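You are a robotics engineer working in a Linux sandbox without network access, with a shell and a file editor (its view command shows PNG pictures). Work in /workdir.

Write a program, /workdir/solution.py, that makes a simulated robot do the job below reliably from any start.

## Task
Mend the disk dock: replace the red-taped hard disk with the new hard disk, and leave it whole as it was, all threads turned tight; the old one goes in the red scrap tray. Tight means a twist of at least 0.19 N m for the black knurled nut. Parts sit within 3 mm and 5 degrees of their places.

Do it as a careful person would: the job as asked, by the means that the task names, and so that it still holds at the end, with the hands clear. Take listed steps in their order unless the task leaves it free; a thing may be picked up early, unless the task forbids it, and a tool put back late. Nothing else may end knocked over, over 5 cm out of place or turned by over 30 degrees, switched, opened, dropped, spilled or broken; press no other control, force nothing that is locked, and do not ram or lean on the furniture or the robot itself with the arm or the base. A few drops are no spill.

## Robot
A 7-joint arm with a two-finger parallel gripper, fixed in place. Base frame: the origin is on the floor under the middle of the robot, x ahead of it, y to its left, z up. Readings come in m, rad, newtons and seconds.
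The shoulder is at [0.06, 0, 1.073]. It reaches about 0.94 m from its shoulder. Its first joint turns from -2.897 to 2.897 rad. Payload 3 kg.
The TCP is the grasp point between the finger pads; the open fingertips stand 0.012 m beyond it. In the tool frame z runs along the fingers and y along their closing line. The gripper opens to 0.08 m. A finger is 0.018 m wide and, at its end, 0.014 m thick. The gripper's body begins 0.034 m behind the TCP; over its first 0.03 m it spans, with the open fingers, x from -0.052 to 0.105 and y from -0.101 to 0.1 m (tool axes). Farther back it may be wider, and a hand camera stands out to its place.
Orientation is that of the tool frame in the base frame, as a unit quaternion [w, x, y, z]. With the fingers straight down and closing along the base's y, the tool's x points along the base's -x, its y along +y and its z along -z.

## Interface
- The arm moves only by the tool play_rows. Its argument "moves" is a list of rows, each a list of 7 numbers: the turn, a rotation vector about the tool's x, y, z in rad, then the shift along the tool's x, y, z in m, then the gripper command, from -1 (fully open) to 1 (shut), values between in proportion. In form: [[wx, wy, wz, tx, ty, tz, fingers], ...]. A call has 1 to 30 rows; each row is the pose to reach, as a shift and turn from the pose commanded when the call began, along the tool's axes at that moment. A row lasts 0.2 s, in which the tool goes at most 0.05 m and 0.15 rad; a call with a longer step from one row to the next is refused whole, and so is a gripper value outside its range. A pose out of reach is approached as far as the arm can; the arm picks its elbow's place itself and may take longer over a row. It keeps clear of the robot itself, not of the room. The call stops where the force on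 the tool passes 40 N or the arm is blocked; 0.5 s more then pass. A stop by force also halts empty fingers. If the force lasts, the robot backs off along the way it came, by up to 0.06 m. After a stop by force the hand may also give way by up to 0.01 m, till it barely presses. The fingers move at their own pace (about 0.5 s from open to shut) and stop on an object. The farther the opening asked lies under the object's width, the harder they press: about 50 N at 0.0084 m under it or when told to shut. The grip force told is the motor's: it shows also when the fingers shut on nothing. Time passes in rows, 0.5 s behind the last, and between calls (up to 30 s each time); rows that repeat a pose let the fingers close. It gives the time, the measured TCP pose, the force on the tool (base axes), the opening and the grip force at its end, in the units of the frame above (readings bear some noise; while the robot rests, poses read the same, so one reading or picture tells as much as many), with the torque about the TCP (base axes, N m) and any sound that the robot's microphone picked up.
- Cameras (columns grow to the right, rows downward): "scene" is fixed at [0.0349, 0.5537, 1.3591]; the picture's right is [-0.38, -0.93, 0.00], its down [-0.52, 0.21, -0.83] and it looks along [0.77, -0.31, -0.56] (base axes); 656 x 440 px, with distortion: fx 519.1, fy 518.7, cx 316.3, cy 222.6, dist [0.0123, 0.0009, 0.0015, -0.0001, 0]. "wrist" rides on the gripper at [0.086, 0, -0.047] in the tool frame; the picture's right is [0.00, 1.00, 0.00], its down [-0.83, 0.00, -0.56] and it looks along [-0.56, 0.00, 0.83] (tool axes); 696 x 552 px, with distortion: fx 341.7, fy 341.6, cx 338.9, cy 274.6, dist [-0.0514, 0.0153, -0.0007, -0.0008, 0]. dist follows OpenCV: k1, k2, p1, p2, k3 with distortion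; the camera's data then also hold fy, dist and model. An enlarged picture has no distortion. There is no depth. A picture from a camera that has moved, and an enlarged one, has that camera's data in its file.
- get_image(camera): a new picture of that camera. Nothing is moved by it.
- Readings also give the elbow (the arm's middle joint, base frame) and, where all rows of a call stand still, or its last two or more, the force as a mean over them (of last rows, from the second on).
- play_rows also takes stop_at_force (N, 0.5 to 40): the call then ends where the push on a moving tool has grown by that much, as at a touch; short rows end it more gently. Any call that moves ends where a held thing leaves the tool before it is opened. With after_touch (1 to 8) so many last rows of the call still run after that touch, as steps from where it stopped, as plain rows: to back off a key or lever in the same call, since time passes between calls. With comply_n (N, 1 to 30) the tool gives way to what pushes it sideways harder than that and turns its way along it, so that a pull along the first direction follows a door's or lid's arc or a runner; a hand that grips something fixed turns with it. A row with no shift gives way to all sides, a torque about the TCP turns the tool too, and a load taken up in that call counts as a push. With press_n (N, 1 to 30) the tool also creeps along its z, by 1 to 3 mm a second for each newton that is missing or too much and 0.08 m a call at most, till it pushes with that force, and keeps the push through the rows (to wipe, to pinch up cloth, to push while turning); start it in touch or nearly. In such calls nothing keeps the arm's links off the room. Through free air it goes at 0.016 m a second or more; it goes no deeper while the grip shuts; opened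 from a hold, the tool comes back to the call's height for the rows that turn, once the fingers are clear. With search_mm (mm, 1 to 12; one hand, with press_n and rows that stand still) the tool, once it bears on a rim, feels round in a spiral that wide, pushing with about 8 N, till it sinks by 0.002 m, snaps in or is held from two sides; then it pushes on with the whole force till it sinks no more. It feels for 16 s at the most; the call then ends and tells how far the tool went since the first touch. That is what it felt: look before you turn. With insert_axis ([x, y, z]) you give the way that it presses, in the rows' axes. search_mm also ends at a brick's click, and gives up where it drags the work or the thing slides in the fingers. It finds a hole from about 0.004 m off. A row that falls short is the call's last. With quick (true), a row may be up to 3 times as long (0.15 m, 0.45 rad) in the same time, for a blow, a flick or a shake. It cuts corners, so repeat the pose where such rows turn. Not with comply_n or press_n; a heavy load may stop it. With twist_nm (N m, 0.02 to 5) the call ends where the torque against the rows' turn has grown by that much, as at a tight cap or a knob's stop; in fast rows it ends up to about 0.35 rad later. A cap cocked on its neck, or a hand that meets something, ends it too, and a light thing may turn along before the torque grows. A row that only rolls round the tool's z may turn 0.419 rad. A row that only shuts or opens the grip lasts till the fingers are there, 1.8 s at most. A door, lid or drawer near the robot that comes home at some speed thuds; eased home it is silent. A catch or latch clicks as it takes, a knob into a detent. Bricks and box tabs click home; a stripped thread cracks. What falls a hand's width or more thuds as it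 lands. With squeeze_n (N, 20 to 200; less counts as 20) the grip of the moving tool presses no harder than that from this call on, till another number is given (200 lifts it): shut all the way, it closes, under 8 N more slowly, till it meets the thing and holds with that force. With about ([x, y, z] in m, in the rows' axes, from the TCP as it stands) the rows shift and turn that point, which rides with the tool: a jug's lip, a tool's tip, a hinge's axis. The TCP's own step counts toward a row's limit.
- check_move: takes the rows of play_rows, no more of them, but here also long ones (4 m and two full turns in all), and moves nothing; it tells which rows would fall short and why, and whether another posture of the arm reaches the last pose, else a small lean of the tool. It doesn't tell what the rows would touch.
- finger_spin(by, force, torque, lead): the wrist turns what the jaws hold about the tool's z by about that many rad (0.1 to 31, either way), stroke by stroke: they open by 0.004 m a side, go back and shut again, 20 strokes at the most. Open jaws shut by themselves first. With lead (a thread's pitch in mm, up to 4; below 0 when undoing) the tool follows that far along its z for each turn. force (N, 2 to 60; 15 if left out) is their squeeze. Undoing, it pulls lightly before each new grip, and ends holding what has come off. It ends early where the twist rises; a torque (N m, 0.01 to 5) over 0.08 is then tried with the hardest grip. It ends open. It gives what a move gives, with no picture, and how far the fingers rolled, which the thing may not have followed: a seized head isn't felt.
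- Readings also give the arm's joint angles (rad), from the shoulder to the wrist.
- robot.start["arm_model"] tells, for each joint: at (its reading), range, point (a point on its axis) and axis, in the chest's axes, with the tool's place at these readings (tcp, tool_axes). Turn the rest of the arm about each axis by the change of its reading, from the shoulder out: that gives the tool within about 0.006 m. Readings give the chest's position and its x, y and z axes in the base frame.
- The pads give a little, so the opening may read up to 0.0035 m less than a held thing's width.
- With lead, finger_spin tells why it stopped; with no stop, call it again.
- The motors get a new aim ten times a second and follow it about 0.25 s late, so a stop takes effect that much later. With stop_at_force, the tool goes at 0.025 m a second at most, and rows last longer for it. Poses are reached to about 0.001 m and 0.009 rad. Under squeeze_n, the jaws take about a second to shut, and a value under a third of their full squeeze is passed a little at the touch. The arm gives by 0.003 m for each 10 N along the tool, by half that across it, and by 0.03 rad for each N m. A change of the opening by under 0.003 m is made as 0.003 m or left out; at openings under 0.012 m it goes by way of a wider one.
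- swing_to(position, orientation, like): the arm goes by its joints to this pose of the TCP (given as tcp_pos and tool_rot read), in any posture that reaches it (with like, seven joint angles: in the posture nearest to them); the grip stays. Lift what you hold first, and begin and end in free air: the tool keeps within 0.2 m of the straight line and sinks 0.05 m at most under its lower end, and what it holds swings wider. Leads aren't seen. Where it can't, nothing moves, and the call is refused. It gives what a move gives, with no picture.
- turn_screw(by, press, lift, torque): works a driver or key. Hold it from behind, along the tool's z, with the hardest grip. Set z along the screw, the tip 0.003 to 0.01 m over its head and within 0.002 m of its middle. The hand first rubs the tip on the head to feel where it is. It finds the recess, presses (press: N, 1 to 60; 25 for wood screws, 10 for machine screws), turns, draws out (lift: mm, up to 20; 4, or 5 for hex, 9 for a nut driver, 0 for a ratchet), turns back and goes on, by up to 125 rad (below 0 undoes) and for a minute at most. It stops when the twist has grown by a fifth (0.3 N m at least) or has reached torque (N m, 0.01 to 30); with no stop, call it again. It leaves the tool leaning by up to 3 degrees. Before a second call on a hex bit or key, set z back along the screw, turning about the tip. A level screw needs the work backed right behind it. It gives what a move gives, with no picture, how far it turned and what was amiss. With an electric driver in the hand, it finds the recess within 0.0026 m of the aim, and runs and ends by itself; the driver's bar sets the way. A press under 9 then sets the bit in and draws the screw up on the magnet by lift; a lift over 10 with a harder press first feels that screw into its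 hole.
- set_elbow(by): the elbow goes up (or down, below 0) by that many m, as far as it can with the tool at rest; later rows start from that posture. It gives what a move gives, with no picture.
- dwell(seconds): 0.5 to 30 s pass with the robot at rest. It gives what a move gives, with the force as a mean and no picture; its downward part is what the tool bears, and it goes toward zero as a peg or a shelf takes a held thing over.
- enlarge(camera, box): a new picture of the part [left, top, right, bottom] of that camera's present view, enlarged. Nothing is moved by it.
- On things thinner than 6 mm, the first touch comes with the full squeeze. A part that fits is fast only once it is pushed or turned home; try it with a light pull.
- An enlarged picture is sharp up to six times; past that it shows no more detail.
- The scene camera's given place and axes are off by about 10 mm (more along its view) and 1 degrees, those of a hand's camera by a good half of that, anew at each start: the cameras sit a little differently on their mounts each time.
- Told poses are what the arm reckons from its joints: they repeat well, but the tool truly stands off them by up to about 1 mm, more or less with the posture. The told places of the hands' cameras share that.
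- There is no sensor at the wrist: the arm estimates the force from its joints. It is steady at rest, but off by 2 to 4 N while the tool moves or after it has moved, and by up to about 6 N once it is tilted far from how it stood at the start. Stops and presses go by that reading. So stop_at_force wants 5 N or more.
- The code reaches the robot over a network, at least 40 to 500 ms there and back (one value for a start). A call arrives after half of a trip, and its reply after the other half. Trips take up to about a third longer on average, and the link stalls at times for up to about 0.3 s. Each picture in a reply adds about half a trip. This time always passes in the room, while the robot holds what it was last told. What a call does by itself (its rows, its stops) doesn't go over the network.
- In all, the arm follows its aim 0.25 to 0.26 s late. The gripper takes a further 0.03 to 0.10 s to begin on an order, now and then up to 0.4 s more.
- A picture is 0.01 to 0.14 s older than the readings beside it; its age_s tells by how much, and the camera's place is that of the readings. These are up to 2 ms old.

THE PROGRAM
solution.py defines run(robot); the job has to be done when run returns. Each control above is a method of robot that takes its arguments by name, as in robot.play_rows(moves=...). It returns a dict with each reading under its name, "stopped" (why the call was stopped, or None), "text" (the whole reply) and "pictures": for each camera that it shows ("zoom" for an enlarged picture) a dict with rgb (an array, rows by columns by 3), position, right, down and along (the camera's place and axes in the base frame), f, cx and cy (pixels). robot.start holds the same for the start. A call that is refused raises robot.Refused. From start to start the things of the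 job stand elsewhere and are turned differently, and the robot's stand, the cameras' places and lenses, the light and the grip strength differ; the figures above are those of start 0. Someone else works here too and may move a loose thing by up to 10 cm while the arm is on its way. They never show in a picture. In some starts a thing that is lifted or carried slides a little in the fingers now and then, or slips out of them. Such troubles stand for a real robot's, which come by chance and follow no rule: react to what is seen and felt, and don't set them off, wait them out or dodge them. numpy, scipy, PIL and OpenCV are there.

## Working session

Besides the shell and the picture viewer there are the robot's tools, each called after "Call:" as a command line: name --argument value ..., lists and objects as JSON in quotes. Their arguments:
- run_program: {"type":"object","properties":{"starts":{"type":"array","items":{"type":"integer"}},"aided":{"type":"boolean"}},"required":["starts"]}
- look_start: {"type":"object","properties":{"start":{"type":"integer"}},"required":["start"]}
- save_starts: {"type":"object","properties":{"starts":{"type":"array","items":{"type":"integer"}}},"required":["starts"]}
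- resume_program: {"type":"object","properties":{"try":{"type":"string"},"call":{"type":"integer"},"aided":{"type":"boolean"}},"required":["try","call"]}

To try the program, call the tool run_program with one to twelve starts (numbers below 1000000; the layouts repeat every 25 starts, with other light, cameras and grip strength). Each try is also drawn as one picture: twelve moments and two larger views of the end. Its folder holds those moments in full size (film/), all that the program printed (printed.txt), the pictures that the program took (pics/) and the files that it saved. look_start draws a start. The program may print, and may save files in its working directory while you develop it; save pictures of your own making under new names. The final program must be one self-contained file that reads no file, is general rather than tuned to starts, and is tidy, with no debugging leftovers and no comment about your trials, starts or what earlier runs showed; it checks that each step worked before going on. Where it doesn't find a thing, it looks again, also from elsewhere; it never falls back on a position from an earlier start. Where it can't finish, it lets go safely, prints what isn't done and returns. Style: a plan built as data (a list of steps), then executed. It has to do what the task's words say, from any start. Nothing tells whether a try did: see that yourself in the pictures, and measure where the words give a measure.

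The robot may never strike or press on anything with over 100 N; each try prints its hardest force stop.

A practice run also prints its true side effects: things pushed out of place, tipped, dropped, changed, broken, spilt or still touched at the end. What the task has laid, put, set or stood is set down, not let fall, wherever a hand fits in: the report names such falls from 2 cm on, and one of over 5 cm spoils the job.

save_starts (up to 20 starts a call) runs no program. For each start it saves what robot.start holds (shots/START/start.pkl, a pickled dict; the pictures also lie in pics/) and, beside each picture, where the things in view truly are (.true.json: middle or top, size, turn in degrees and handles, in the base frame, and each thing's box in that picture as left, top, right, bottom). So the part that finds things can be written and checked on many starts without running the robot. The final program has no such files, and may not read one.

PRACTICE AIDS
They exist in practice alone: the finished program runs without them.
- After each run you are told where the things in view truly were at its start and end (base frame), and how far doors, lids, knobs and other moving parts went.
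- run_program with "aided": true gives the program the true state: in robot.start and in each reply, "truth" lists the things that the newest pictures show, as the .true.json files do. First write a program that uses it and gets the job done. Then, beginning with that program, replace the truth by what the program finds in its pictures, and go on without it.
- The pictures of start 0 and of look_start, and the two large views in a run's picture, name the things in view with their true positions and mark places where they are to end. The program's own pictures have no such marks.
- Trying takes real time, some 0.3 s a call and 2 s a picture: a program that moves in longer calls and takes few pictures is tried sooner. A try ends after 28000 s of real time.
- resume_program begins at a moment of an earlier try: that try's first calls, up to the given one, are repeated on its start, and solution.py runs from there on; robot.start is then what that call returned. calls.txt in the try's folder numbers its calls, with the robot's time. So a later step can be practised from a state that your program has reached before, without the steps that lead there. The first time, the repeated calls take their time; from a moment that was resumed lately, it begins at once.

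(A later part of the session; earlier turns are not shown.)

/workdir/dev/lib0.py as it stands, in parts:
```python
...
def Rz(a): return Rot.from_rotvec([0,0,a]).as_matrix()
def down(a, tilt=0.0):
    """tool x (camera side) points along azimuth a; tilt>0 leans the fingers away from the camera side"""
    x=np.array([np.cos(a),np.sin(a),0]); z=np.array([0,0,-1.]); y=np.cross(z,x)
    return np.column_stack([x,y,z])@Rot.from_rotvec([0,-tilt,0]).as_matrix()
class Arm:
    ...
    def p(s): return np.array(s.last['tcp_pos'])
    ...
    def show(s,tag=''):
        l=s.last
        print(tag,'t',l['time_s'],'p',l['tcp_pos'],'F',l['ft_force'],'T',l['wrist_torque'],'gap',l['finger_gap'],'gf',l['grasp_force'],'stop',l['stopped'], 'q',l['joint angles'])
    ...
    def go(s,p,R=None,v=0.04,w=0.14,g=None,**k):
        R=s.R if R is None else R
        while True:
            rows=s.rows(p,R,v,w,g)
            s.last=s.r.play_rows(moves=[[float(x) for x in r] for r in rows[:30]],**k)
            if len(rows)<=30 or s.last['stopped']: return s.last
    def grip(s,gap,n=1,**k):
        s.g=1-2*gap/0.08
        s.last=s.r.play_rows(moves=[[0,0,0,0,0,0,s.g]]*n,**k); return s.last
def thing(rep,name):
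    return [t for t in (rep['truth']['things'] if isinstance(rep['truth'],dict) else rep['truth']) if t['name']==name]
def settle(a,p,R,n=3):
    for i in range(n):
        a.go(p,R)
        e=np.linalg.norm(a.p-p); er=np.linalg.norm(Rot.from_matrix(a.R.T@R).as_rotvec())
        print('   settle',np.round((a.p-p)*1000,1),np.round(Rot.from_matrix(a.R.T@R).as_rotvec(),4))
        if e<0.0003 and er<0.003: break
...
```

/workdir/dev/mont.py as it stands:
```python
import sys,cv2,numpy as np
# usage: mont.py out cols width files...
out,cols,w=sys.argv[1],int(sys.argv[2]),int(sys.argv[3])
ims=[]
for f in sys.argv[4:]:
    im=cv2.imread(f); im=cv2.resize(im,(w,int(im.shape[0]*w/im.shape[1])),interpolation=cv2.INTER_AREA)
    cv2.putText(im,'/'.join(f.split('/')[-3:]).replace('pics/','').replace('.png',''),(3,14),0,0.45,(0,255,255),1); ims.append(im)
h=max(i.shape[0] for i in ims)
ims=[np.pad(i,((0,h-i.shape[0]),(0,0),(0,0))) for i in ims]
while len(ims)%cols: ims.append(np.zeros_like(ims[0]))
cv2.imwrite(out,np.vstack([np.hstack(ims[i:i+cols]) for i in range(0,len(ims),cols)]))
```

View /workdir/dev/m.jpg

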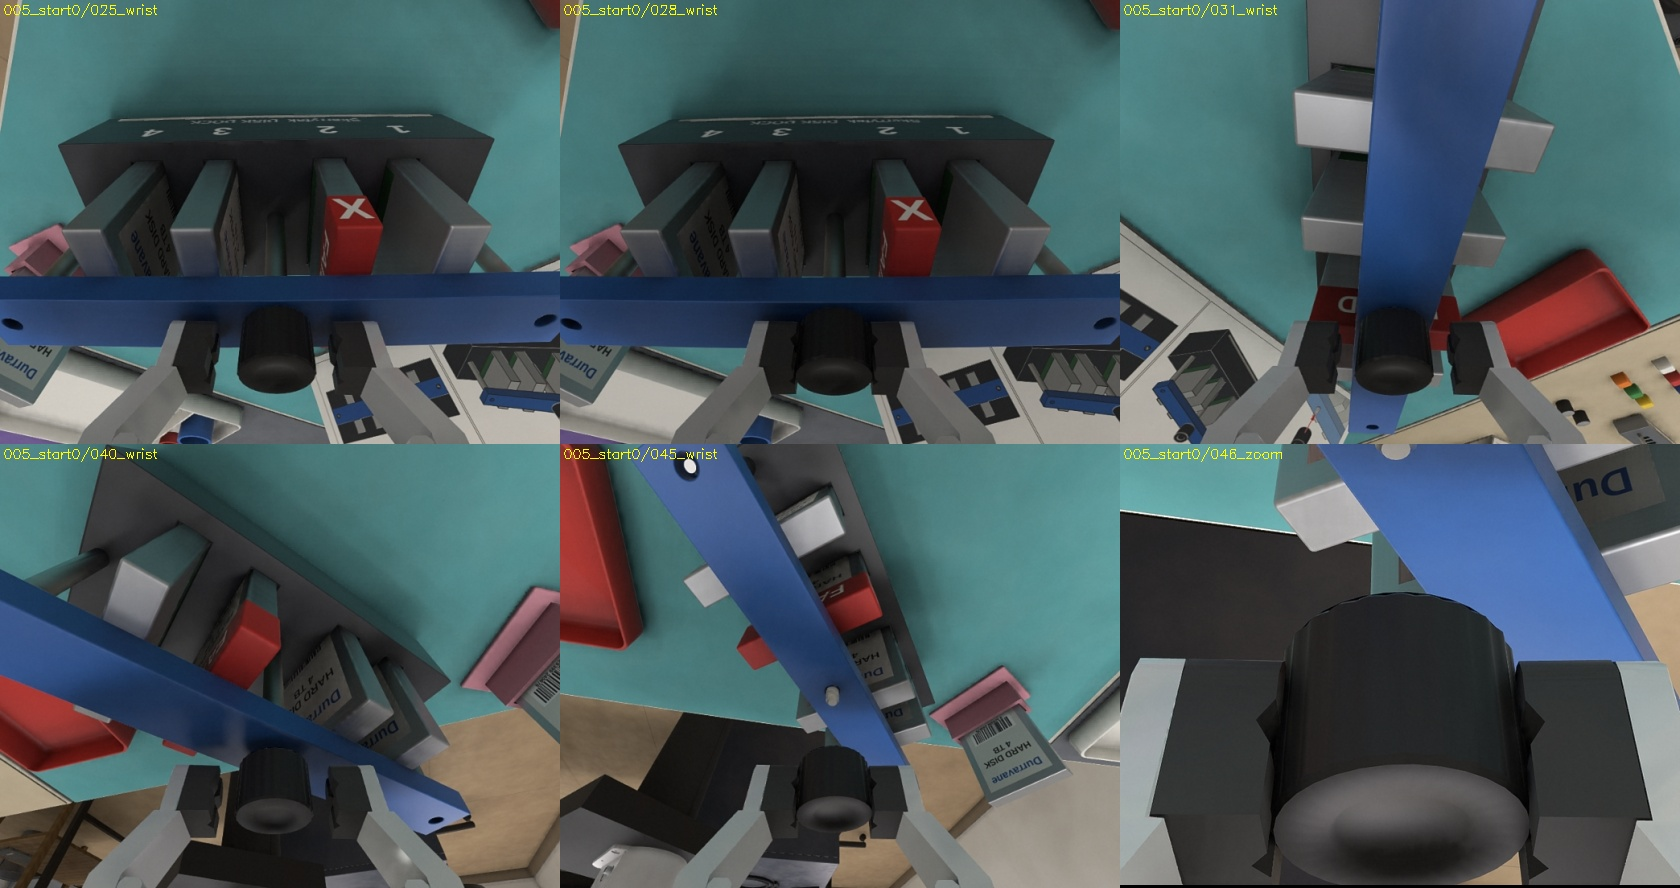

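```bash
cd /workdir
cat dev/lib0.py > solution.py; cat >> solution.py <<'E'
def tr(r,names):
    for t in r.get('truth',[]):
        if 'centre' in t and any(n in t['name'] for n in names) and (t['name']!='hard disk' or abs(t['centre'][2]-.804)>.0005): print('      T',t['name'],t['centre'],t['yaw'],t['tilt'])
def run(robot):
    a=Arm(robot); a.g=1
    c=np.array([0.737,0.2904]); yaw=np.radians(-98)
    P=lambda x,y,z: np.array([c[0],c[1],0])+Rz(yaw)@[x,y,z]
    R=down(yaw-np.pi/2)
    print(thing(robot.start,'leaflet'))
    a.go(P(0,0,0.95),down(yaw))
    a.go(P(0,0,0.95),R); robot.get_image(camera='wrist')
    a.go(P(-0.2,0.0,0.95),R)
    a.go(P(-0.23,0.0,0.77),R)
    a.go(P(-0.23,0.0,0.745),R,stop_at_force=5); a.show('nut down'); tr(a.last,['nut'])
    a.grip(0.04,2); a.go(P(-0.23,0,0.80),R); robot.get_image(camera='wrist'); tr(a.last,['nut'])
    a.go(P(-0.23,0,0.93),R)
    a.go(P(0,0,0.93),R); robot.get_image(camera='wrist')
    Rb=down(yaw)
    a.go(P(0,0,0.93),Rb,g=-0.2); robot.get_image(camera='wrist')
    settle(a,P(0,0,0.869),Rb); a.show('at bar')
    a.grip(0,3,squeeze_n=50); a.show('bar gripped'); robot.get_image(camera='wrist')
    a.go(P(0,0,0.88),Rb,stop_at_force=10); a.show('bar up'); tr(a.last,['bar','dock']); robot.get_image(camera='wrist')
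    a.go(P(0,0,0.895),Rb,stop_at_force=10); a.show('bar up'); tr(a.last,['bar','dock']); robot.get_image(camera='wrist')
    a.go(P(0,0,0.93),Rb); robot.get_image(camera='wrist')
    robot.enlarge(camera='scene',box=[230,170,430,310])
    a.go(P(0.06,0.15,0.93),Rb); robot.get_image(camera='wrist'); a.show()
    robot.get_image(camera='scene')
E
```

```text
(no output)
```

Call:
resume_program --try "005_start0" --call 36 --aided true

```text
start 0: the program ran to its end; ended at 265 s after 29 calls; force stops 0; side effects: disks bar is still touched; picture: runs/006_start0/film.png
truly, at the start (base frame, m): disk dock middle [0.737, 0.29, 0.807], turned -98.0 degrees; blue hold-down bar middle [0.737, 0.29, 0.861], turned -98.0 degrees; hard disk middle [0.746, 0.356, 0.804], turned -98.0 degrees; hard disk middle [0.804, 0.087, 0.796], turned -75.0 degrees; hard disk middle [0.734, 0.263, 0.804], turned -98.0 degrees; hard disk middle [0.728, 0.225, 0.804], turned -98.0 degrees; black knurled nut middle [0.737, 0.29, 0.876], turned -98.0 degrees; red-taped hard disk middle [0.741, 0.318, 0.804], turned -98.0 degrees; red scrap tray top [0.575, 0.452, 0.744], turned -45.0 degrees
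truly, at the end (base frame, m): disk dock middle [0.737, 0.29, 0.807], turned -98.0 degrees; blue hold-down bar middle [0.828, 0.236, 0.918], turned -98.0 degrees; hard disk middle [0.746, 0.356, 0.804], turned -98.0 degrees; hard disk middle [0.804, 0.087, 0.796], turned -75.0 degrees; hard disk middle [0.733, 0.263, 0.804], turned -98.0 degrees; hard disk middle [0.728, 0.225, 0.804], turned -98.0 degrees; black knurled nut middle [0.757, 0.413, 0.749], turned 92.0 degrees; red-taped hard disk middle [0.741, 0.318, 0.804], turned -98.0 degrees; red scrap tray top [0.575, 0.452, 0.744], turned -45.0 degrees; disk holder middle [0.804, 0.087, 0.756], turned -75.0 degrees; leaflet middle [0.971, 0.52, 0.873], turned -62.0 degrees; red scrap tray middle [0.575, 0.452, 0.755], turned -45.0 degrees; white tray middle [1.087, -0.017, 0.758], turned -45.0 degrees
[{'name': 'leaflet', 'centre': [0.971, 0.52, 0.873], 'size': [0.42, 0.193, 0.265], 'yaw': -62.0, 'tilt': 0, 'foot_top_z': [0.74, 1.005]}]
nut down t 242.3 p [0.7509, 0.4112, 0.9359] F [-1.4, 0.9, -1.0] T [0.03, -0.39, -0.04] gap 0.0238 gf 19.9 stop None q [0.541, 1.227, -0.016, 0.45, 0.019, 1.463, 0.672]
      T black knurled nut [0.751, 0.411, 0.929] 66.0 2
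      T black knurled nut [0.757, 0.413, 0.749] 92.0 0
   settle [0.6 0.7 1.2] [-0.0028  0.0002 -0.002 ]
   settle [-0.1 -0.2 -0.3] [ 0.     0.    -0.002]
   settle [ 0.  -0.1 -0.2] [ 0.     0.    -0.002]
at bar t 255.0 p [0.737, 0.2903, 0.8688] F [0.0, 2.1, 0.2] T [-0.2, -0.15, -0.11] gap 0.0478 gf 0.0 stop None q [0.227, 0.834, 0.243, 1.363, -0.216, 0.969, -0.915]
bar gripped t 256.6 p [0.7369, 0.2902, 0.8688] F [-0.1, 1.9, 0.4] T [-0.2, -0.17, -0.11] gap 0.0278 gf 50.4 stop None q [0.227, 0.834, 0.243, 1.363, -0.216, 0.969, -0.915]
bar up t 258.2 p [0.7368, 0.2901, 0.8799] F [0.4, 1.6, -3.2] T [-0.28, -0.02, -0.02] gap 0.0278 gf 50.0 stop None q [0.225, 0.817, 0.244, 1.363, -0.213, 0.988, -0.916]
      T disk dock [0.737, 0.29, 0.807] -98.0 0
      T blue hold-down bar [0.737, 0.29, 0.872] -98.0 0
bar up t 260.0 p [0.7373, 0.2911, 0.8955] F [1.1, 0.8, -2.7] T [-0.17, 0.03, -0.17] gap 0.0278 gf 50.1 stop None q [0.223, 0.798, 0.25, 1.354, -0.209, 1.014, -0.918]
      T disk dock [0.737, 0.29, 0.807] -98.0 0
      T blue hold-down bar [0.738, 0.291, 0.888] -98.0 0
 t 264.1 p [0.8282, 0.2359, 0.9293] F [-1.0, 0.9, -1.6] T [-0.21, -0.27, -0.04] gap 0.0278 gf 49.8 stop None q [0.237, 1.218, 0.209, 0.492, -0.195, 1.445, -1.098]
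```

```bash
cd /workdir; P=runs/006_start0/pics; ls $P/*.png | xargs -n1 basename | tr '\n' ' '; tail -12 runs/006_start0/calls.txt | tr '\n' ';'; python3 dev/mont.py dev/m.jpg 3 560 $(ls $P/*.png | tail -9 | sed -n '1p;2p;3p;5p;6p;7p')
```

```text
047_zoom.png 050_wrist.png 057_wrist.png 060_wrist.png 062_wrist.png 068_wrist.png 070_wrist.png 072_wrist.png 074_wrist.png 075_zoom.png 077_wrist.png 078_scene.png 54 256.6 s play_rows;55 256.9 s get_image;56 258.2 s play_rows;57 258.5 s get_image;58 260.0 s play_rows;59 260.3 s get_image;60 261.5 s play_rows;61 261.8 s get_image;62 262.2 s enlarge;63 264.1 s play_rows;64 264.4 s get_image;65 264.8 s get_image;
```

View /workdir/dev/m.jpg

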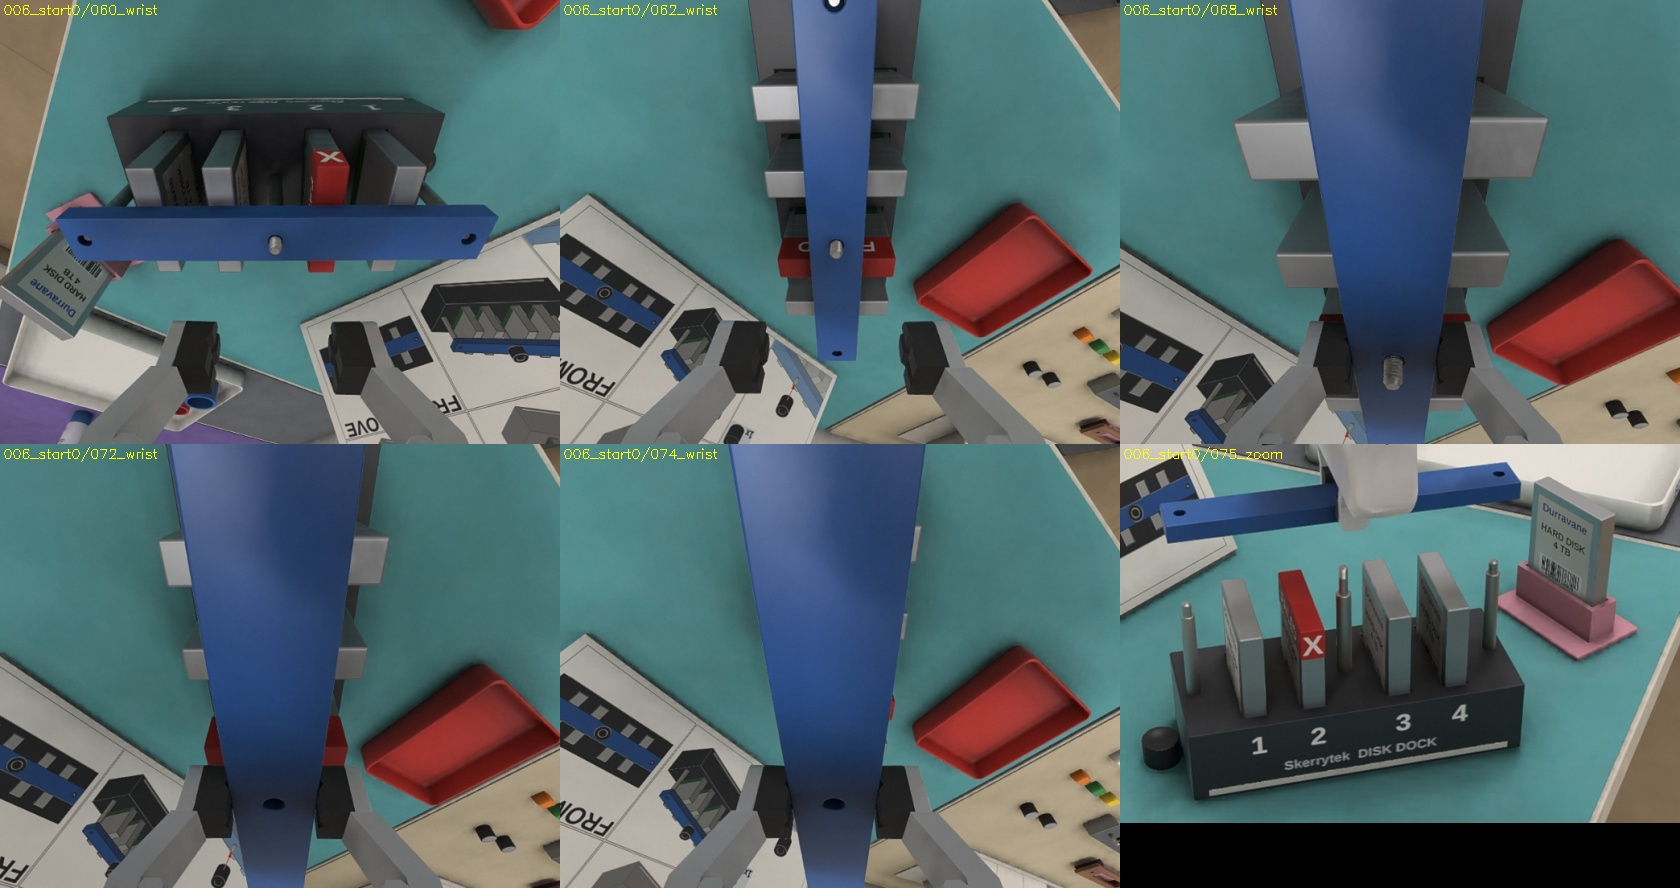

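```bash
cd /workdir; cat > /tmp/ortho.py <<'E'
import pickle,cv2,numpy as np,json
ims=[]
for s in [0,1,3,6,7,9,10,11,14,16,18,19,22,23,12]:
    d=pickle.load(open(f'shots/{s}/start.pkl','rb')); p=d['pictures']['scene']
    th=json.load(open(f'shots/{s}/pics/000_scene.true.json'))['things']
    c=[t for t in th if t['name']=='disk dock'][0]['centre']
    az=np.arctan2(c[1],c[0]-0.06); u=np.array([np.sin(az),-np.cos(az)]); v=-np.array([np.cos(az),np.sin(az)])
    res=0.0025; W,H=380,320
    gx,gy=np.meshgrid(np.arange(W)-W/2,np.arange(H)-H/2)
    X=np.array(c[:2])+res*(gx[...,None]*u+gy[...,None]*v)
    P=np.dstack([X,np.full((H,W),0.74)])-p['position']
    z=P@p['along']; mx=(P@p['right'])/z*p['f']+p['cx']; my=(P@p['down'])/z*p['f']+p['cy']
    im=cv2.remap(p['rgb'][:,:,::-1].copy(),mx.astype('f'),my.astype('f'),cv2.INTER_LINEAR)
    px=lambda q:np.array([(np.array(q)-c[:2])@u/res+W/2,(np.array(q)-c[:2])@v/res+H/2]).T
    cv2.circle(im,tuple(int(x) for x in px([0.06,0])),int(0.78/res),(0,255,255),1)
    for t in th:
        cc=np.array(t.get('centre',t.get('top'))[:2]); y=np.radians(t['yaw']); R=np.array([[np.cos(y),-np.sin(y)],[np.sin(y),np.cos(y)]])
        q=cc+(np.array([[1,1],[1,-1],[-1,-1],[-1,1]])*np.array(t['size'][:2])/2)@R.T
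        cv2.polylines(im,[px(q).astype(np.int32)],True,(255,0,255),1)
    cv2.putText(im,str(s),(5,20),0,0.6,(0,255,255),2); ims.append(im)
cv2.imwrite('dev/m.jpg',np.vstack([np.hstack(ims[i:i+5]) for i in range(0,15,5)]))
E
python3 /tmp/ortho.py
```

```text
(no output)
```

View /workdir/dev/m.jpg

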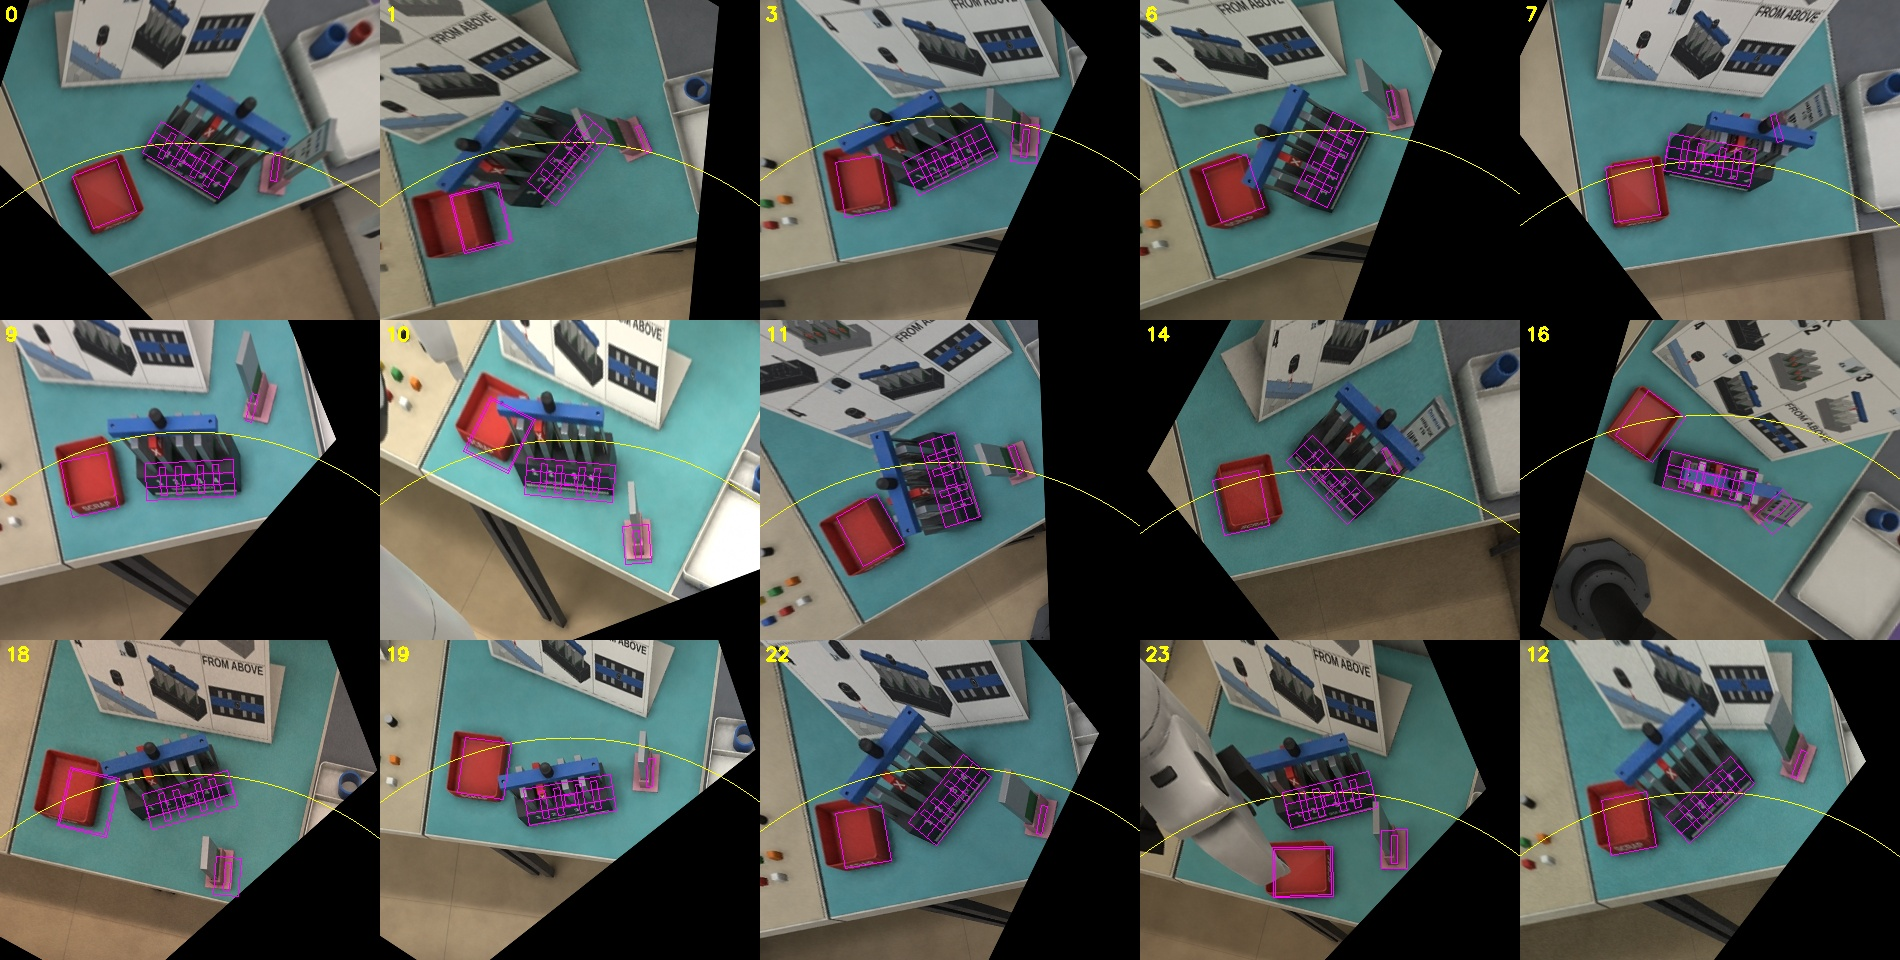

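```bash
cd /workdir
cat dev/lib0.py > solution.py; cat >> solution.py <<'E'
def tr(r,names):
    for t in r.get('truth',[]):
        if 'centre' in t and any(n in t['name'] for n in names) and (t['name']!='hard disk' or abs(t['centre'][2]-.804)>.0005): print('      T',t['name'],t['centre'],t['yaw'],t['tilt'])
def run(robot):
    a=Arm(robot); a.g=1; a.last=robot.dwell(seconds=0.5)
    sh=lambda t: print(t,a.last['tcp_pos'],a.last['ft_force'],a.last['finger_gap'],a.last['stopped'],{k:v for k,v in a.last.items() if 'sound' in k or 'heard' in k})
    c=np.array([0.7368,0.2904]); yaw=np.radians(-98)
    P=lambda x,y,z: np.array([c[0],c[1],0])+Rz(yaw)@[x,y,z]
    R=down(yaw-np.pi/2); Rb=down(yaw); Rp=down(np.radians(-45))
    pic=lambda: robot.get_image(camera='wrist')
    a.go([0.514,0.316,0.93],Rp); a.go([0.514,0.316,0.765],Rp); a.go([0.514,0.316,0.745],Rp,stop_at_force=6); sh('bar down'); tr(a.last,['bar'])
    a.grip(0.045,2); a.go([0.514,0.316,0.82],Rp); pic(); a.go([0.514,0.316,0.93],Rp); pic()
    a.go(P(0,0,0.92),R,g=-1); pic()
    a.go(P(-0.028,0,0.92),Rb); pic()
    settle(a,P(-0.028,0,0.847),Rb); sh('at old'); pic()
    a.grip(0,3,squeeze_n=50); sh('gripped'); pic()
    for z in (0.849,0.851,0.853,0.856,0.86,0.87,0.89,0.92):
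        a.go(P(-0.028,0,z),Rb); sh('pull'); tr(a.last,['taped','dock'] if z in (0.856,0.92) else [])
    a.go(P(-0.028,0,0.99),Rb); pic()
    robot.enlarge(camera='scene',box=[230,120,430,310])
    # lay flat: fingers point to table +x (az -45), camera on top
    T=np.array([0.575,0.452,0.744]); u=np.array([1,-1,0])/2**.5
    Rt=down(np.radians(-45),-1.05)
    a.go(T-u*0.04+[0,0,0.24],down(np.radians(-45))); a.go(T-u*0.04+[0,0,0.2],Rt); a.show('tilted'); tr(a.last,['taped'])
    a.go(T-u*0.04+[0,0,0.07],Rt); a.show('low'); tr(a.last,['taped']); pic()
    robot.get_image(camera='scene')
    a.go(T-u*0.04+[0,0,0.04],Rt,squeeze_n=20,stop_at_force=12); sh('touch'); tr(a.last,['taped','tray'])
    a.go(T-u*0.04+[0,0,0.025],Rt,stop_at_force=12); sh('touch'); tr(a.last,['taped','tray']); pic()
    robot.get_image(camera='scene')
    a.grip(0.08,2); sh('open'); tr(a.last,['taped','tray'])
    a.go(T-u*0.06+[0,0,0.2],Rt); a.go(T+[0,0,0.2],R); pic(); tr(a.last,['taped','tray'])
    a.go(P(-0.028,0,0.94),R); a.go(P(-0.028,0,0.90),R); pic(); robot.enlarge(camera='wrist',box=[260,130,420,290])
    a.go(P(-0.028,0.04,0.90),R); pic(); robot.enlarge(camera='wrist',box=[240,20,440,200])
    a.go(P(-0.028,0,0.92),R)
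    y2=np.radians(-75); R2=down(y2-np.pi/2)
    a.go([0.804,0.087,0.92],R2,g=0); settle(a,[0.804,0.087,0.839],R2); pic()
    a.grip(0,3,squeeze_n=50); sh('gripped new'); pic()
    a.go([0.804,0.087,0.85],R2); sh('up');tr(a.last,['hard','holder'])
    a.go([0.804,0.087,0.99],R2); sh('up');tr(a.last,['hard','holder']); pic()
    a.go(P(-0.028,0,0.99),R); settle(a,P(-0.028,0,0.90),R); pic(); robot.enlarge(camera='wrist',box=[280,130,400,230]); tr(a.last,['hard'])
    a.go(P(-0.028,0,0.86),R,stop_at_force=8); sh('in'); tr(a.last,['hard']); pic()
    if a.last['stopped']: return
    for i in range(18):
        a.last=robot.play_rows(moves=[[0,0,0,0,0,0.001,1]]); sh('push')
E
```

```text
(no output)
```

Call:
resume_program --try "006_start0" --call 61 --aided true

```text
start 0: the program ran to its end; ended at 346 s after 69 calls; force stops 0; side effects: disks disk1 is still touched; disks dock is still touched; picture: runs/007_start0/film.png
truly, at the start (base frame, m): disk dock middle [0.737, 0.29, 0.807], turned -98.0 degrees; blue hold-down bar middle [0.737, 0.29, 0.861], turned -98.0 degrees; hard disk middle [0.746, 0.356, 0.804], turned -98.0 degrees; hard disk middle [0.804, 0.087, 0.796], turned -75.0 degrees; hard disk middle [0.734, 0.263, 0.804], turned -98.0 degrees; hard disk middle [0.728, 0.225, 0.804], turned -98.0 degrees; black knurled nut middle [0.737, 0.29, 0.876], turned -98.0 degrees; red-taped hard disk middle [0.741, 0.318, 0.804], turned -98.0 degrees; red scrap tray top [0.575, 0.452, 0.744], turned -45.0 degrees
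truly, at the end (base frame, m): disk dock middle [0.737, 0.29, 0.807], turned -98.0 degrees; blue hold-down bar middle [0.514, 0.317, 0.746], turned -45.0 degrees; hard disk middle [0.746, 0.356, 0.804], turned -98.0 degrees; hard disk middle [0.741, 0.319, 0.822], turned -98.0 degrees; hard disk middle [0.733, 0.263, 0.804], turned -98.0 degrees; hard disk middle [0.728, 0.225, 0.804], turned -98.0 degrees; black knurled nut middle [0.757, 0.413, 0.749], turned 92.0 degrees; red-taped hard disk middle [0.576, 0.451, 0.751], turned -40.0 degrees; red scrap tray top [0.575, 0.452, 0.744], turned -45.0 degrees; red scrap tray middle [0.575, 0.452, 0.755], turned -45.0 degrees; disk holder middle [0.804, 0.087, 0.756], turned -75.0 degrees; leaflet middle [0.971, 0.52, 0.873], turned -62.0 degrees
94, 0.8905] [0.2, -0.7, -2.5] 0.07 None {}
pull [0.7415, 0.3178, 0.9204] [-0.7, 0.6, -2.3] 0.07 None {}
      T disk dock [0.737, 0.29, 0.807] -98.0 0
      T red-taped hard disk [0.741, 0.318, 0.878] -98.0 0
tilted t 302.0 p [0.5479, 0.4806, 0.9447] F [0.5, 3.6, -2.3] T [-0.32, 0.09, -0.29] gap 0.07 gf 49.7 stop None q [0.873, 0.749, 0.208, 1.45, -1.134, 1.525, -0.883]
      T red-taped hard disk [0.573, 0.455, 0.923] -44.0 61
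low t 303.6 p [0.546, 0.4801, 0.8135] F [1.2, 1.5, -2.2] T [-0.23, 0.12, -0.29] gap 0.07 gf 49.4 stop None q [0.895, 0.983, 0.169, 1.374, -1.169, 1.436, -0.752]
      T red-taped hard disk [0.571, 0.454, 0.792] -44.0 61
touch [0.5459, 0.481, 0.7852] [-1.1, 3.7, 2.2] 0.07 None {}
      T red-taped hard disk [0.573, 0.453, 0.769] -45.0 69
      T red scrap tray [0.575, 0.452, 0.755] -45.0 0
touch [0.5474, 0.4803, 0.77] [0.4, 1.4, 5.6] 0.07 None {}
      T red-taped hard disk [0.576, 0.451, 0.761] -45.0 79
      T red scrap tray [0.575, 0.452, 0.755] -45.0 0
open [0.5475, 0.4802, 0.77] [1.0, 2.6, 0.7] 0.08 None {}
      T red-taped hard disk [0.576, 0.451, 0.751] 86.0 90
      T red scrap tray [0.575, 0.452, 0.755] -45.0 0
      T red-taped hard disk [0.576, 0.451, 0.751] -40.0 90
      T red scrap tray [0.575, 0.452, 0.755] -45.0 0
   settle [0.8 1.  0.5] [-0.0008  0.0059 -0.0012]
   settle [ 0.7 -0.2  0.2] [-0.0015 -0.0042 -0.0012]
   settle [-0.9  0.2 -0.8] [-0.0015 -0.0042 -0.0012]
gripped new [0.803, 0.0867, 0.8384] [-1.1, 0.2, -0.4] 0.015 None {}
up [0.8038, 0.0877, 0.8497] [-0.3, 2.6, -2.4] 0.015 None {}
      T hard disk [0.804, 0.088, 0.808] -75.0 0
      T red-taped hard disk [0.576, 0.451, 0.751] -40.0 90
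      T disk holder [0.804, 0.087, 0.756] -75.0 0
up [0.8046, 0.0863, 0.9905] [0.1, 1.1, -3.6] 0.015 None {}
      T hard disk [0.805, 0.087, 0.948] -75.0 1
      T red-taped hard disk [0.576, 0.451, 0.751] -40.0 90
      T disk holder [0.804, 0.087, 0.756] -75.0 0
   settle [ 0.5  0.8 -0.8] [ 0.0023  0.0039 -0.0046]
   settle [0.  0.2 0.5] [ 0.0023  0.0039 -0.0046]
   settle [0.3 0.4 0.7] [-0.0021 -0.0019  0.0036]
      T hard disk [0.742, 0.318, 0.858] -98.0 1
      T red-taped hard disk [0.576, 0.451, 0.751] -40.0 90
in [0.7402, 0.3191, 0.864] [0.1, 2.7, -2.1] 0.015 stopped in row 2: the force on the tool changed by as much as was asked; the commanded pose now lies on the row's line, as far along as the tool got {}
      T hard disk [0.741, 0.319, 0.822] -98.0 0
      T red-taped hard disk [0.576, 0.451, 0.751] -40.0 90
```

```bash
cd /workdir; head -48 runs/007_start0/printed.txt | cut -c1-200; ls runs/007_start0/pics/*.png | xargs -n1 basename | tr '\n' ' '
```

```text
bar down [0.5143, 0.3169, 0.757] [-0.4, 2.0, -1.8] 0.0278 stopped in row 1: the force on the tool changed by as much as was asked; the commanded pose now lies on the row's line, as far along as the to
      T blue hold-down bar [0.514, 0.317, 0.746] -45.0 0
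   settle [-0.2  0.3 -0.7] [0.003  0.0026 0.0052]
   settle [0.1 0.4 0.5] [ 0.003   0.0026 -0.0033]
   settle [-0.2 -0.5  0. ] [-0.0056  0.0004 -0.0033]
at old [0.7405, 0.3176, 0.847] [-1.7, 1.1, -0.3] 0.0798 None {}
gripped [0.7407, 0.3174, 0.8465] [-0.8, 0.6, -1.0] 0.07 None {}
pull [0.7407, 0.3174, 0.8465] [1.1, -0.8, -6.8] 0.07 None {}
pull [0.7408, 0.3182, 0.8538] [-0.2, -0.4, -2.2] 0.07 None {'heard': 'pop'}
pull [0.7408, 0.3179, 0.8524] [-1.0, -2.4, -2.0] 0.07 None {}
pull [0.7407, 0.318, 0.8548] [0.0, -2.4, -4.2] 0.07 None {}
      T disk dock [0.737, 0.29, 0.807] -98.0 0
      T red-taped hard disk [0.741, 0.319, 0.812] -97.0 0
pull [0.7407, 0.318, 0.8601] [1.5, -1.0, -4.5] 0.07 None {}
pull [0.7408, 0.3182, 0.8706] [0.2, -2.6, -2.6] 0.07 None {}
pull [0.7398, 0.3194, 0.8905] [0.2, -0.7, -2.5] 0.07 None {}
pull [0.7415, 0.3178, 0.9204] [-0.7, 0.6, -2.3] 0.07 None {}
      T disk dock [0.737, 0.29, 0.807] -98.0 0
      T red-taped hard disk [0.741, 0.318, 0.878] -98.0 0
tilted t 302.0 p [0.5479, 0.4806, 0.9447] F [0.5, 3.6, -2.3] T [-0.32, 0.09, -0.29] gap 0.07 gf 49.7 stop None q [0.873, 0.749, 0.208, 1.45, -1.134, 1.525, -0.883]
      T red-taped hard disk [0.573, 0.455, 0.923] -44.0 61
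low t 303.6 p [0.546, 0.4801, 0.8135] F [1.2, 1.5, -2.2] T [-0.23, 0.12, -0.29] gap 0.07 gf 49.4 stop None q [0.895, 0.983, 0.169, 1.374, -1.169, 1.436, -0.752]
      T red-taped hard disk [0.571, 0.454, 0.792] -44.0 61
touch [0.5459, 0.481, 0.7852] [-1.1, 3.7, 2.2] 0.07 None {}
      T red-taped hard disk [0.573, 0.453, 0.769] -45.0 69
      T red scrap tray [0.575, 0.452, 0.755] -45.0 0
touch [0.5474, 0.4803, 0.77] [0.4, 1.4, 5.6] 0.07 None {}
      T red-taped hard disk [0.576, 0.451, 0.761] -45.0 79
      T red scrap tray [0.575, 0.452, 0.755] -45.0 0
open [0.5475, 0.4802, 0.77] [1.0, 2.6, 0.7] 0.08 None {}
      T red-taped hard disk [0.576, 0.451, 0.751] 86.0 90
      T red scrap tray [0.575, 0.452, 0.755] -45.0 0
      T red-taped hard disk [0.576, 0.451, 0.751] -40.0 90
      T red scrap tray [0.575, 0.452, 0.755] -45.0 0
   settle [0.8 1.  0.5] [-0.0008  0.0059 -0.0012]
   settle [ 0.7 -0.2  0.2] [-0.0015 -0.0042 -0.0012]
   settle [-0.9  0.2 -0.8] [-0.0015 -0.0042 -0.0012]
gripped new [0.803, 0.0867, 0.8384] [-1.1, 0.2, -0.4] 0.015 None {}
up [0.8038, 0.0877, 0.8497] [-0.3, 2.6, -2.4] 0.015 None {}
      T hard disk [0.804, 0.088, 0.808] -75.0 0
      T red-taped hard disk [0.576, 0.451, 0.751] -40.0 90
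      T disk holder [0.804, 0.087, 0.756] -75.0 0
up [0.8046, 0.0863, 0.9905] [0.1, 1.1, -3.6] 0.015 None {}
      T hard disk [0.805, 0.087, 0.948] -75.0 1
      T red-taped hard disk [0.576, 0.451, 0.751] -40.0 90
      T disk holder [0.804, 0.087, 0.756] -75.0 0
   settle [ 0.5  0.8 -0.8] [ 0.0023  0.0039 -0.0046]
   settle [0.  0.2 0.5] [ 0.0023  0.0039 -0.0046]
076_wrist.png 084_wrist.png 086_wrist.png 088_wrist.png 090_wrist.png 095_wrist.png 097_wrist.png 107_wrist.png 108_zoom.png 113_wrist.png 114_scene.png 117_wrist.png 118_scene.png 122_wrist.png 125_wrist.png 126_zoom.png 128_wrist.png 129_zoom.png 136_wrist.png 138_wrist.png 141_wrist.png 147_wrist.png 148_zoom.png 150_wrist.png 
```

```bash
cd /workdir; P=runs/007_start0/pics; tail -8 runs/007_start0/calls.txt | tr '\n' ';'; python3 dev/mont.py dev/m.jpg 4 480 $P/084_wrist.png $P/107_wrist.png $P/118_scene.png $P/122_wrist.png $P/125_wrist.png $P/126_zoom.png $P/129_zoom.png $P/138_wrist.png $P/141_wrist.png $P/147_wrist.png $P/148_zoom.png $P/150_wrist.png
```

```text
123 338.3 s play_rows;124 339.9 s play_rows;125 340.9 s play_rows;126 342.0 s play_rows;127 342.2 s get_image;128 342.6 s enlarge;129 345.5 s play_rows;130 345.8 s get_image;
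```

View /workdir/dev/m.jpg

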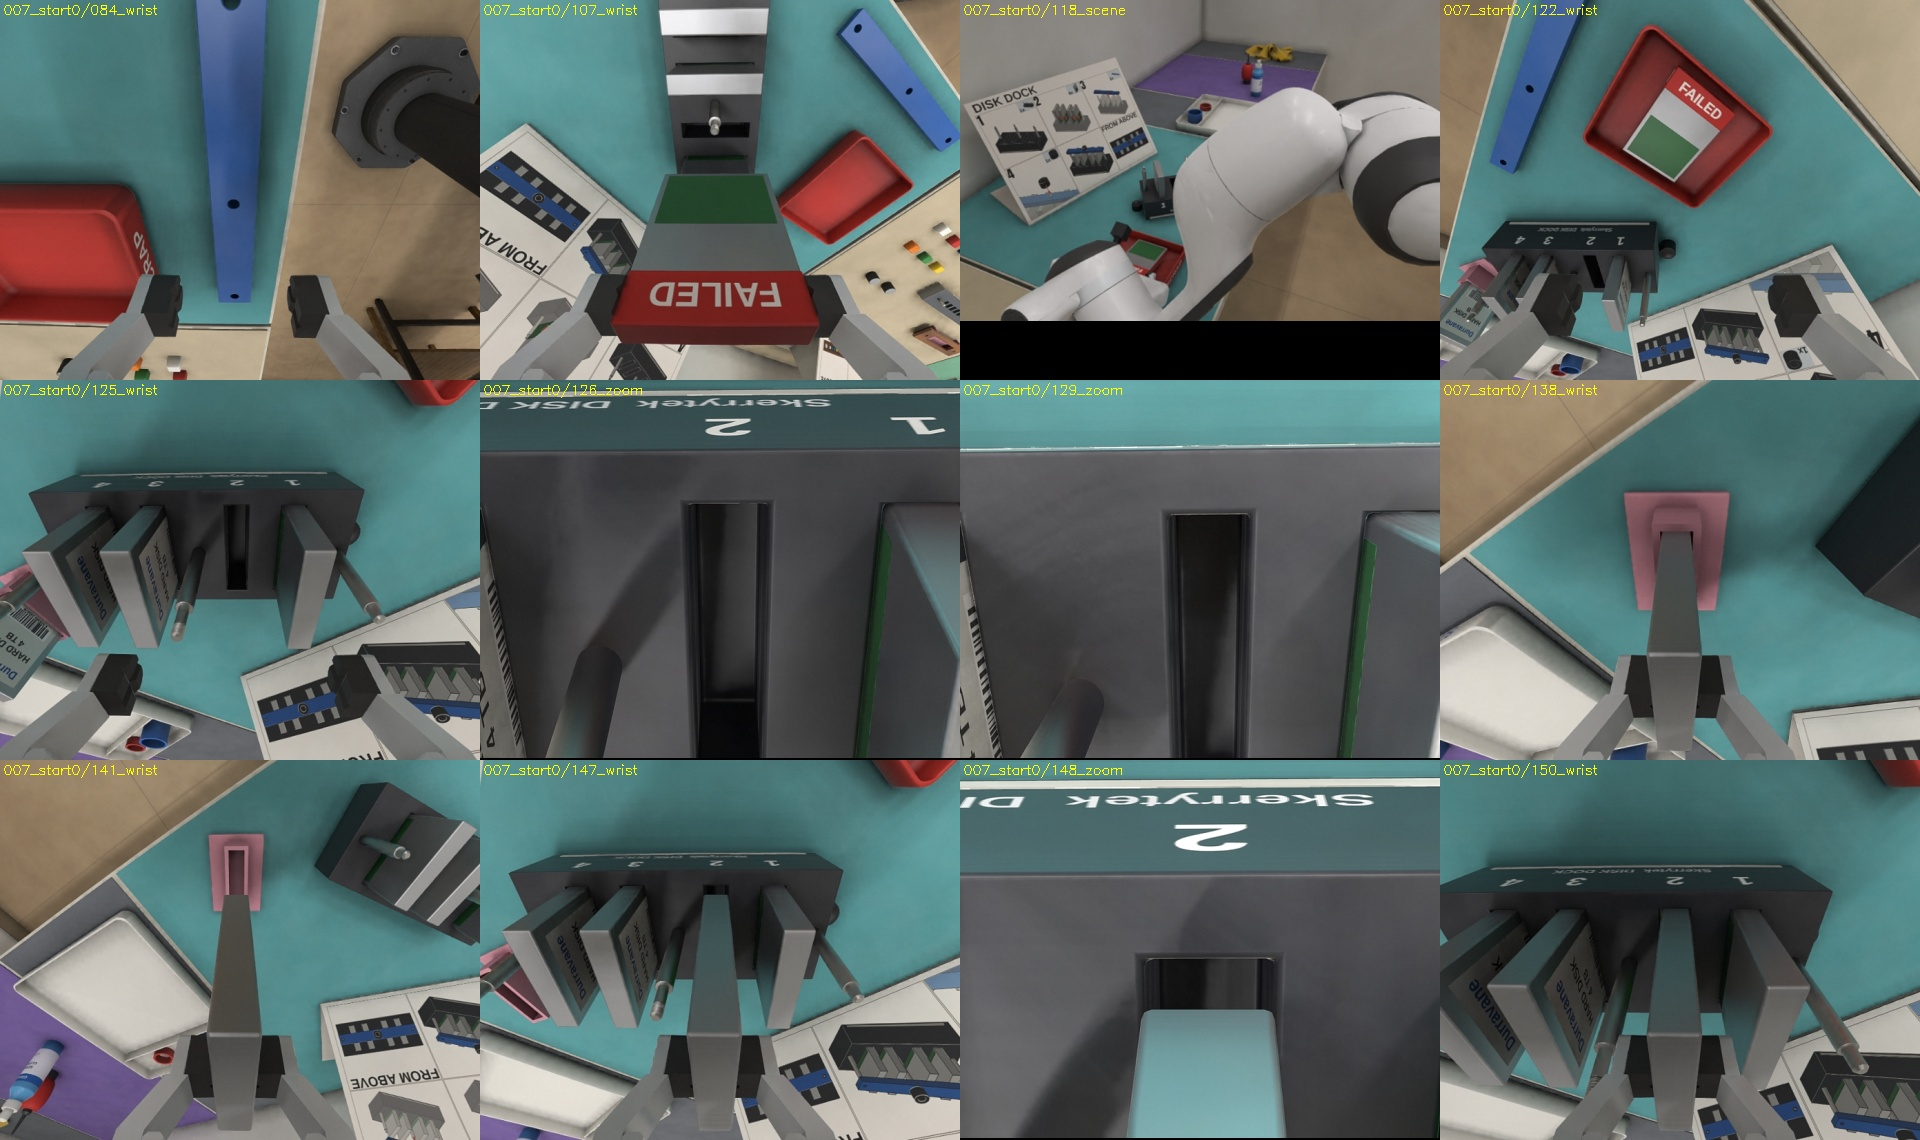

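```bash
cd /workdir
cat dev/lib0.py > solution.py; cat >> solution.py <<'E'
def tr(r,names):
    for t in r.get('truth',[]):
        if 'centre' in t and any(n == t['name'][:len(n)] for n in names) and (t['name']!='hard disk' or abs(t['centre'][1]-.318)<.01): print('      T',t['name'],t['centre'],t['yaw'],t['tilt'])
def settle(a,p,R,n=3):
    for i in range(n):
        a.go(p,R)
        if np.linalg.norm(a.p-p)<0.0004: break
def run(robot):
    a=Arm(robot); a.g=1; a.last=robot.dwell(seconds=0.5)
    sh=lambda t: print(t,a.last['tcp_pos'],a.last['ft_force'],a.last['wrist_torque'],a.last['finger_gap'],(a.last['stopped'] or '')[:90],a.last.get('heard',''),a.last.get('fingers rolled',''))
    c=np.array([0.7368,0.2904]); yaw=np.radians(-98)
    P=lambda x,y,z: np.array([c[0],c[1],0])+Rz(yaw)@[x,y,z]
    R=down(yaw-np.pi/2); Rb=down(yaw); Rp=down(np.radians(-45))
    pic=lambda: robot.get_image(camera='wrist')
    a.grip(0.019,2); sh('open'); tr(a.last,['hard'])
    a.go(P(-0.028,0,0.89),R); pic(); a.grip(0,2); pic()
    a.go(P(-0.028,0,0.875),R)
    for i in range(14):
        a.last=robot.play_rows(moves=[[0,0,0,0,0,0.001,1]]); sh('push')
        if a.last['ft_force'][2]>28: break
    tr(a.last,['hard'])
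    a.go(P(-0.028,0,0.93),R,g=-0.2); pic()
    a.go([0.514,0.3168,0.93],Rp); a.go([0.514,0.3168,0.78],Rp); pic(); settle(a,[0.514,0.3168,0.7545],Rp); a.grip(0,3,squeeze_n=50); sh('bar')
    a.go([0.514,0.3168,0.92],Rp); a.go(P(0,0,0.92),Rb); settle(a,P(0,0,0.895),Rb); pic(); tr(a.last,['blue'])
    a.go(P(0,0,0.865),Rb,stop_at_force=10); sh('bar on'); tr(a.last,['blue']); pic()
    a.grip(0.04,2); tr(a.last,['blue']); a.go(P(0,0,0.93),Rb); a.go(P(0,0,0.93),R); pic()
    # positioning study
    rng=np.random.default_rng(0); pc,Rc=a.p,a.R
    for d,n,hold in [([0,0,.01],1,0),([0,0,.005],1,0),([0,0,.005],1,0),([0,0,0],1,5),([0,0,0],1,10),([.0005,0,0],1,0),([.0005,0,0],1,0),([.0005,0,0],1,0),([-.0005,0,0],1,0),([-.0005,0,0],1,0),([-.0005,0,0],1,0),([0,.0005,0],1,0),([0,.0005,0],1,0),([0,.0005,0],1,0),([0,0,-.02],4,0),([0,0,.01],4,0),([0,0,.01],4,0),([0,0,-.02],4,0),([0,0,.01],10,0),([0,0,.01],10,0)]:
        d=np.array(d,float); a.last=robot.play_rows(moves=[[0,0,0,*(d*min(i,n)/n),a.g] for i in range(1,n+hold+1)])
        pc=pc+Rc@d; print(d*1000,n,hold,np.round(Rc.T@(a.p-pc)*1000,1),np.round(Rot.from_matrix(Rc.T@a.R).as_rotvec()*1000))
E
```

```text
(no output)
```

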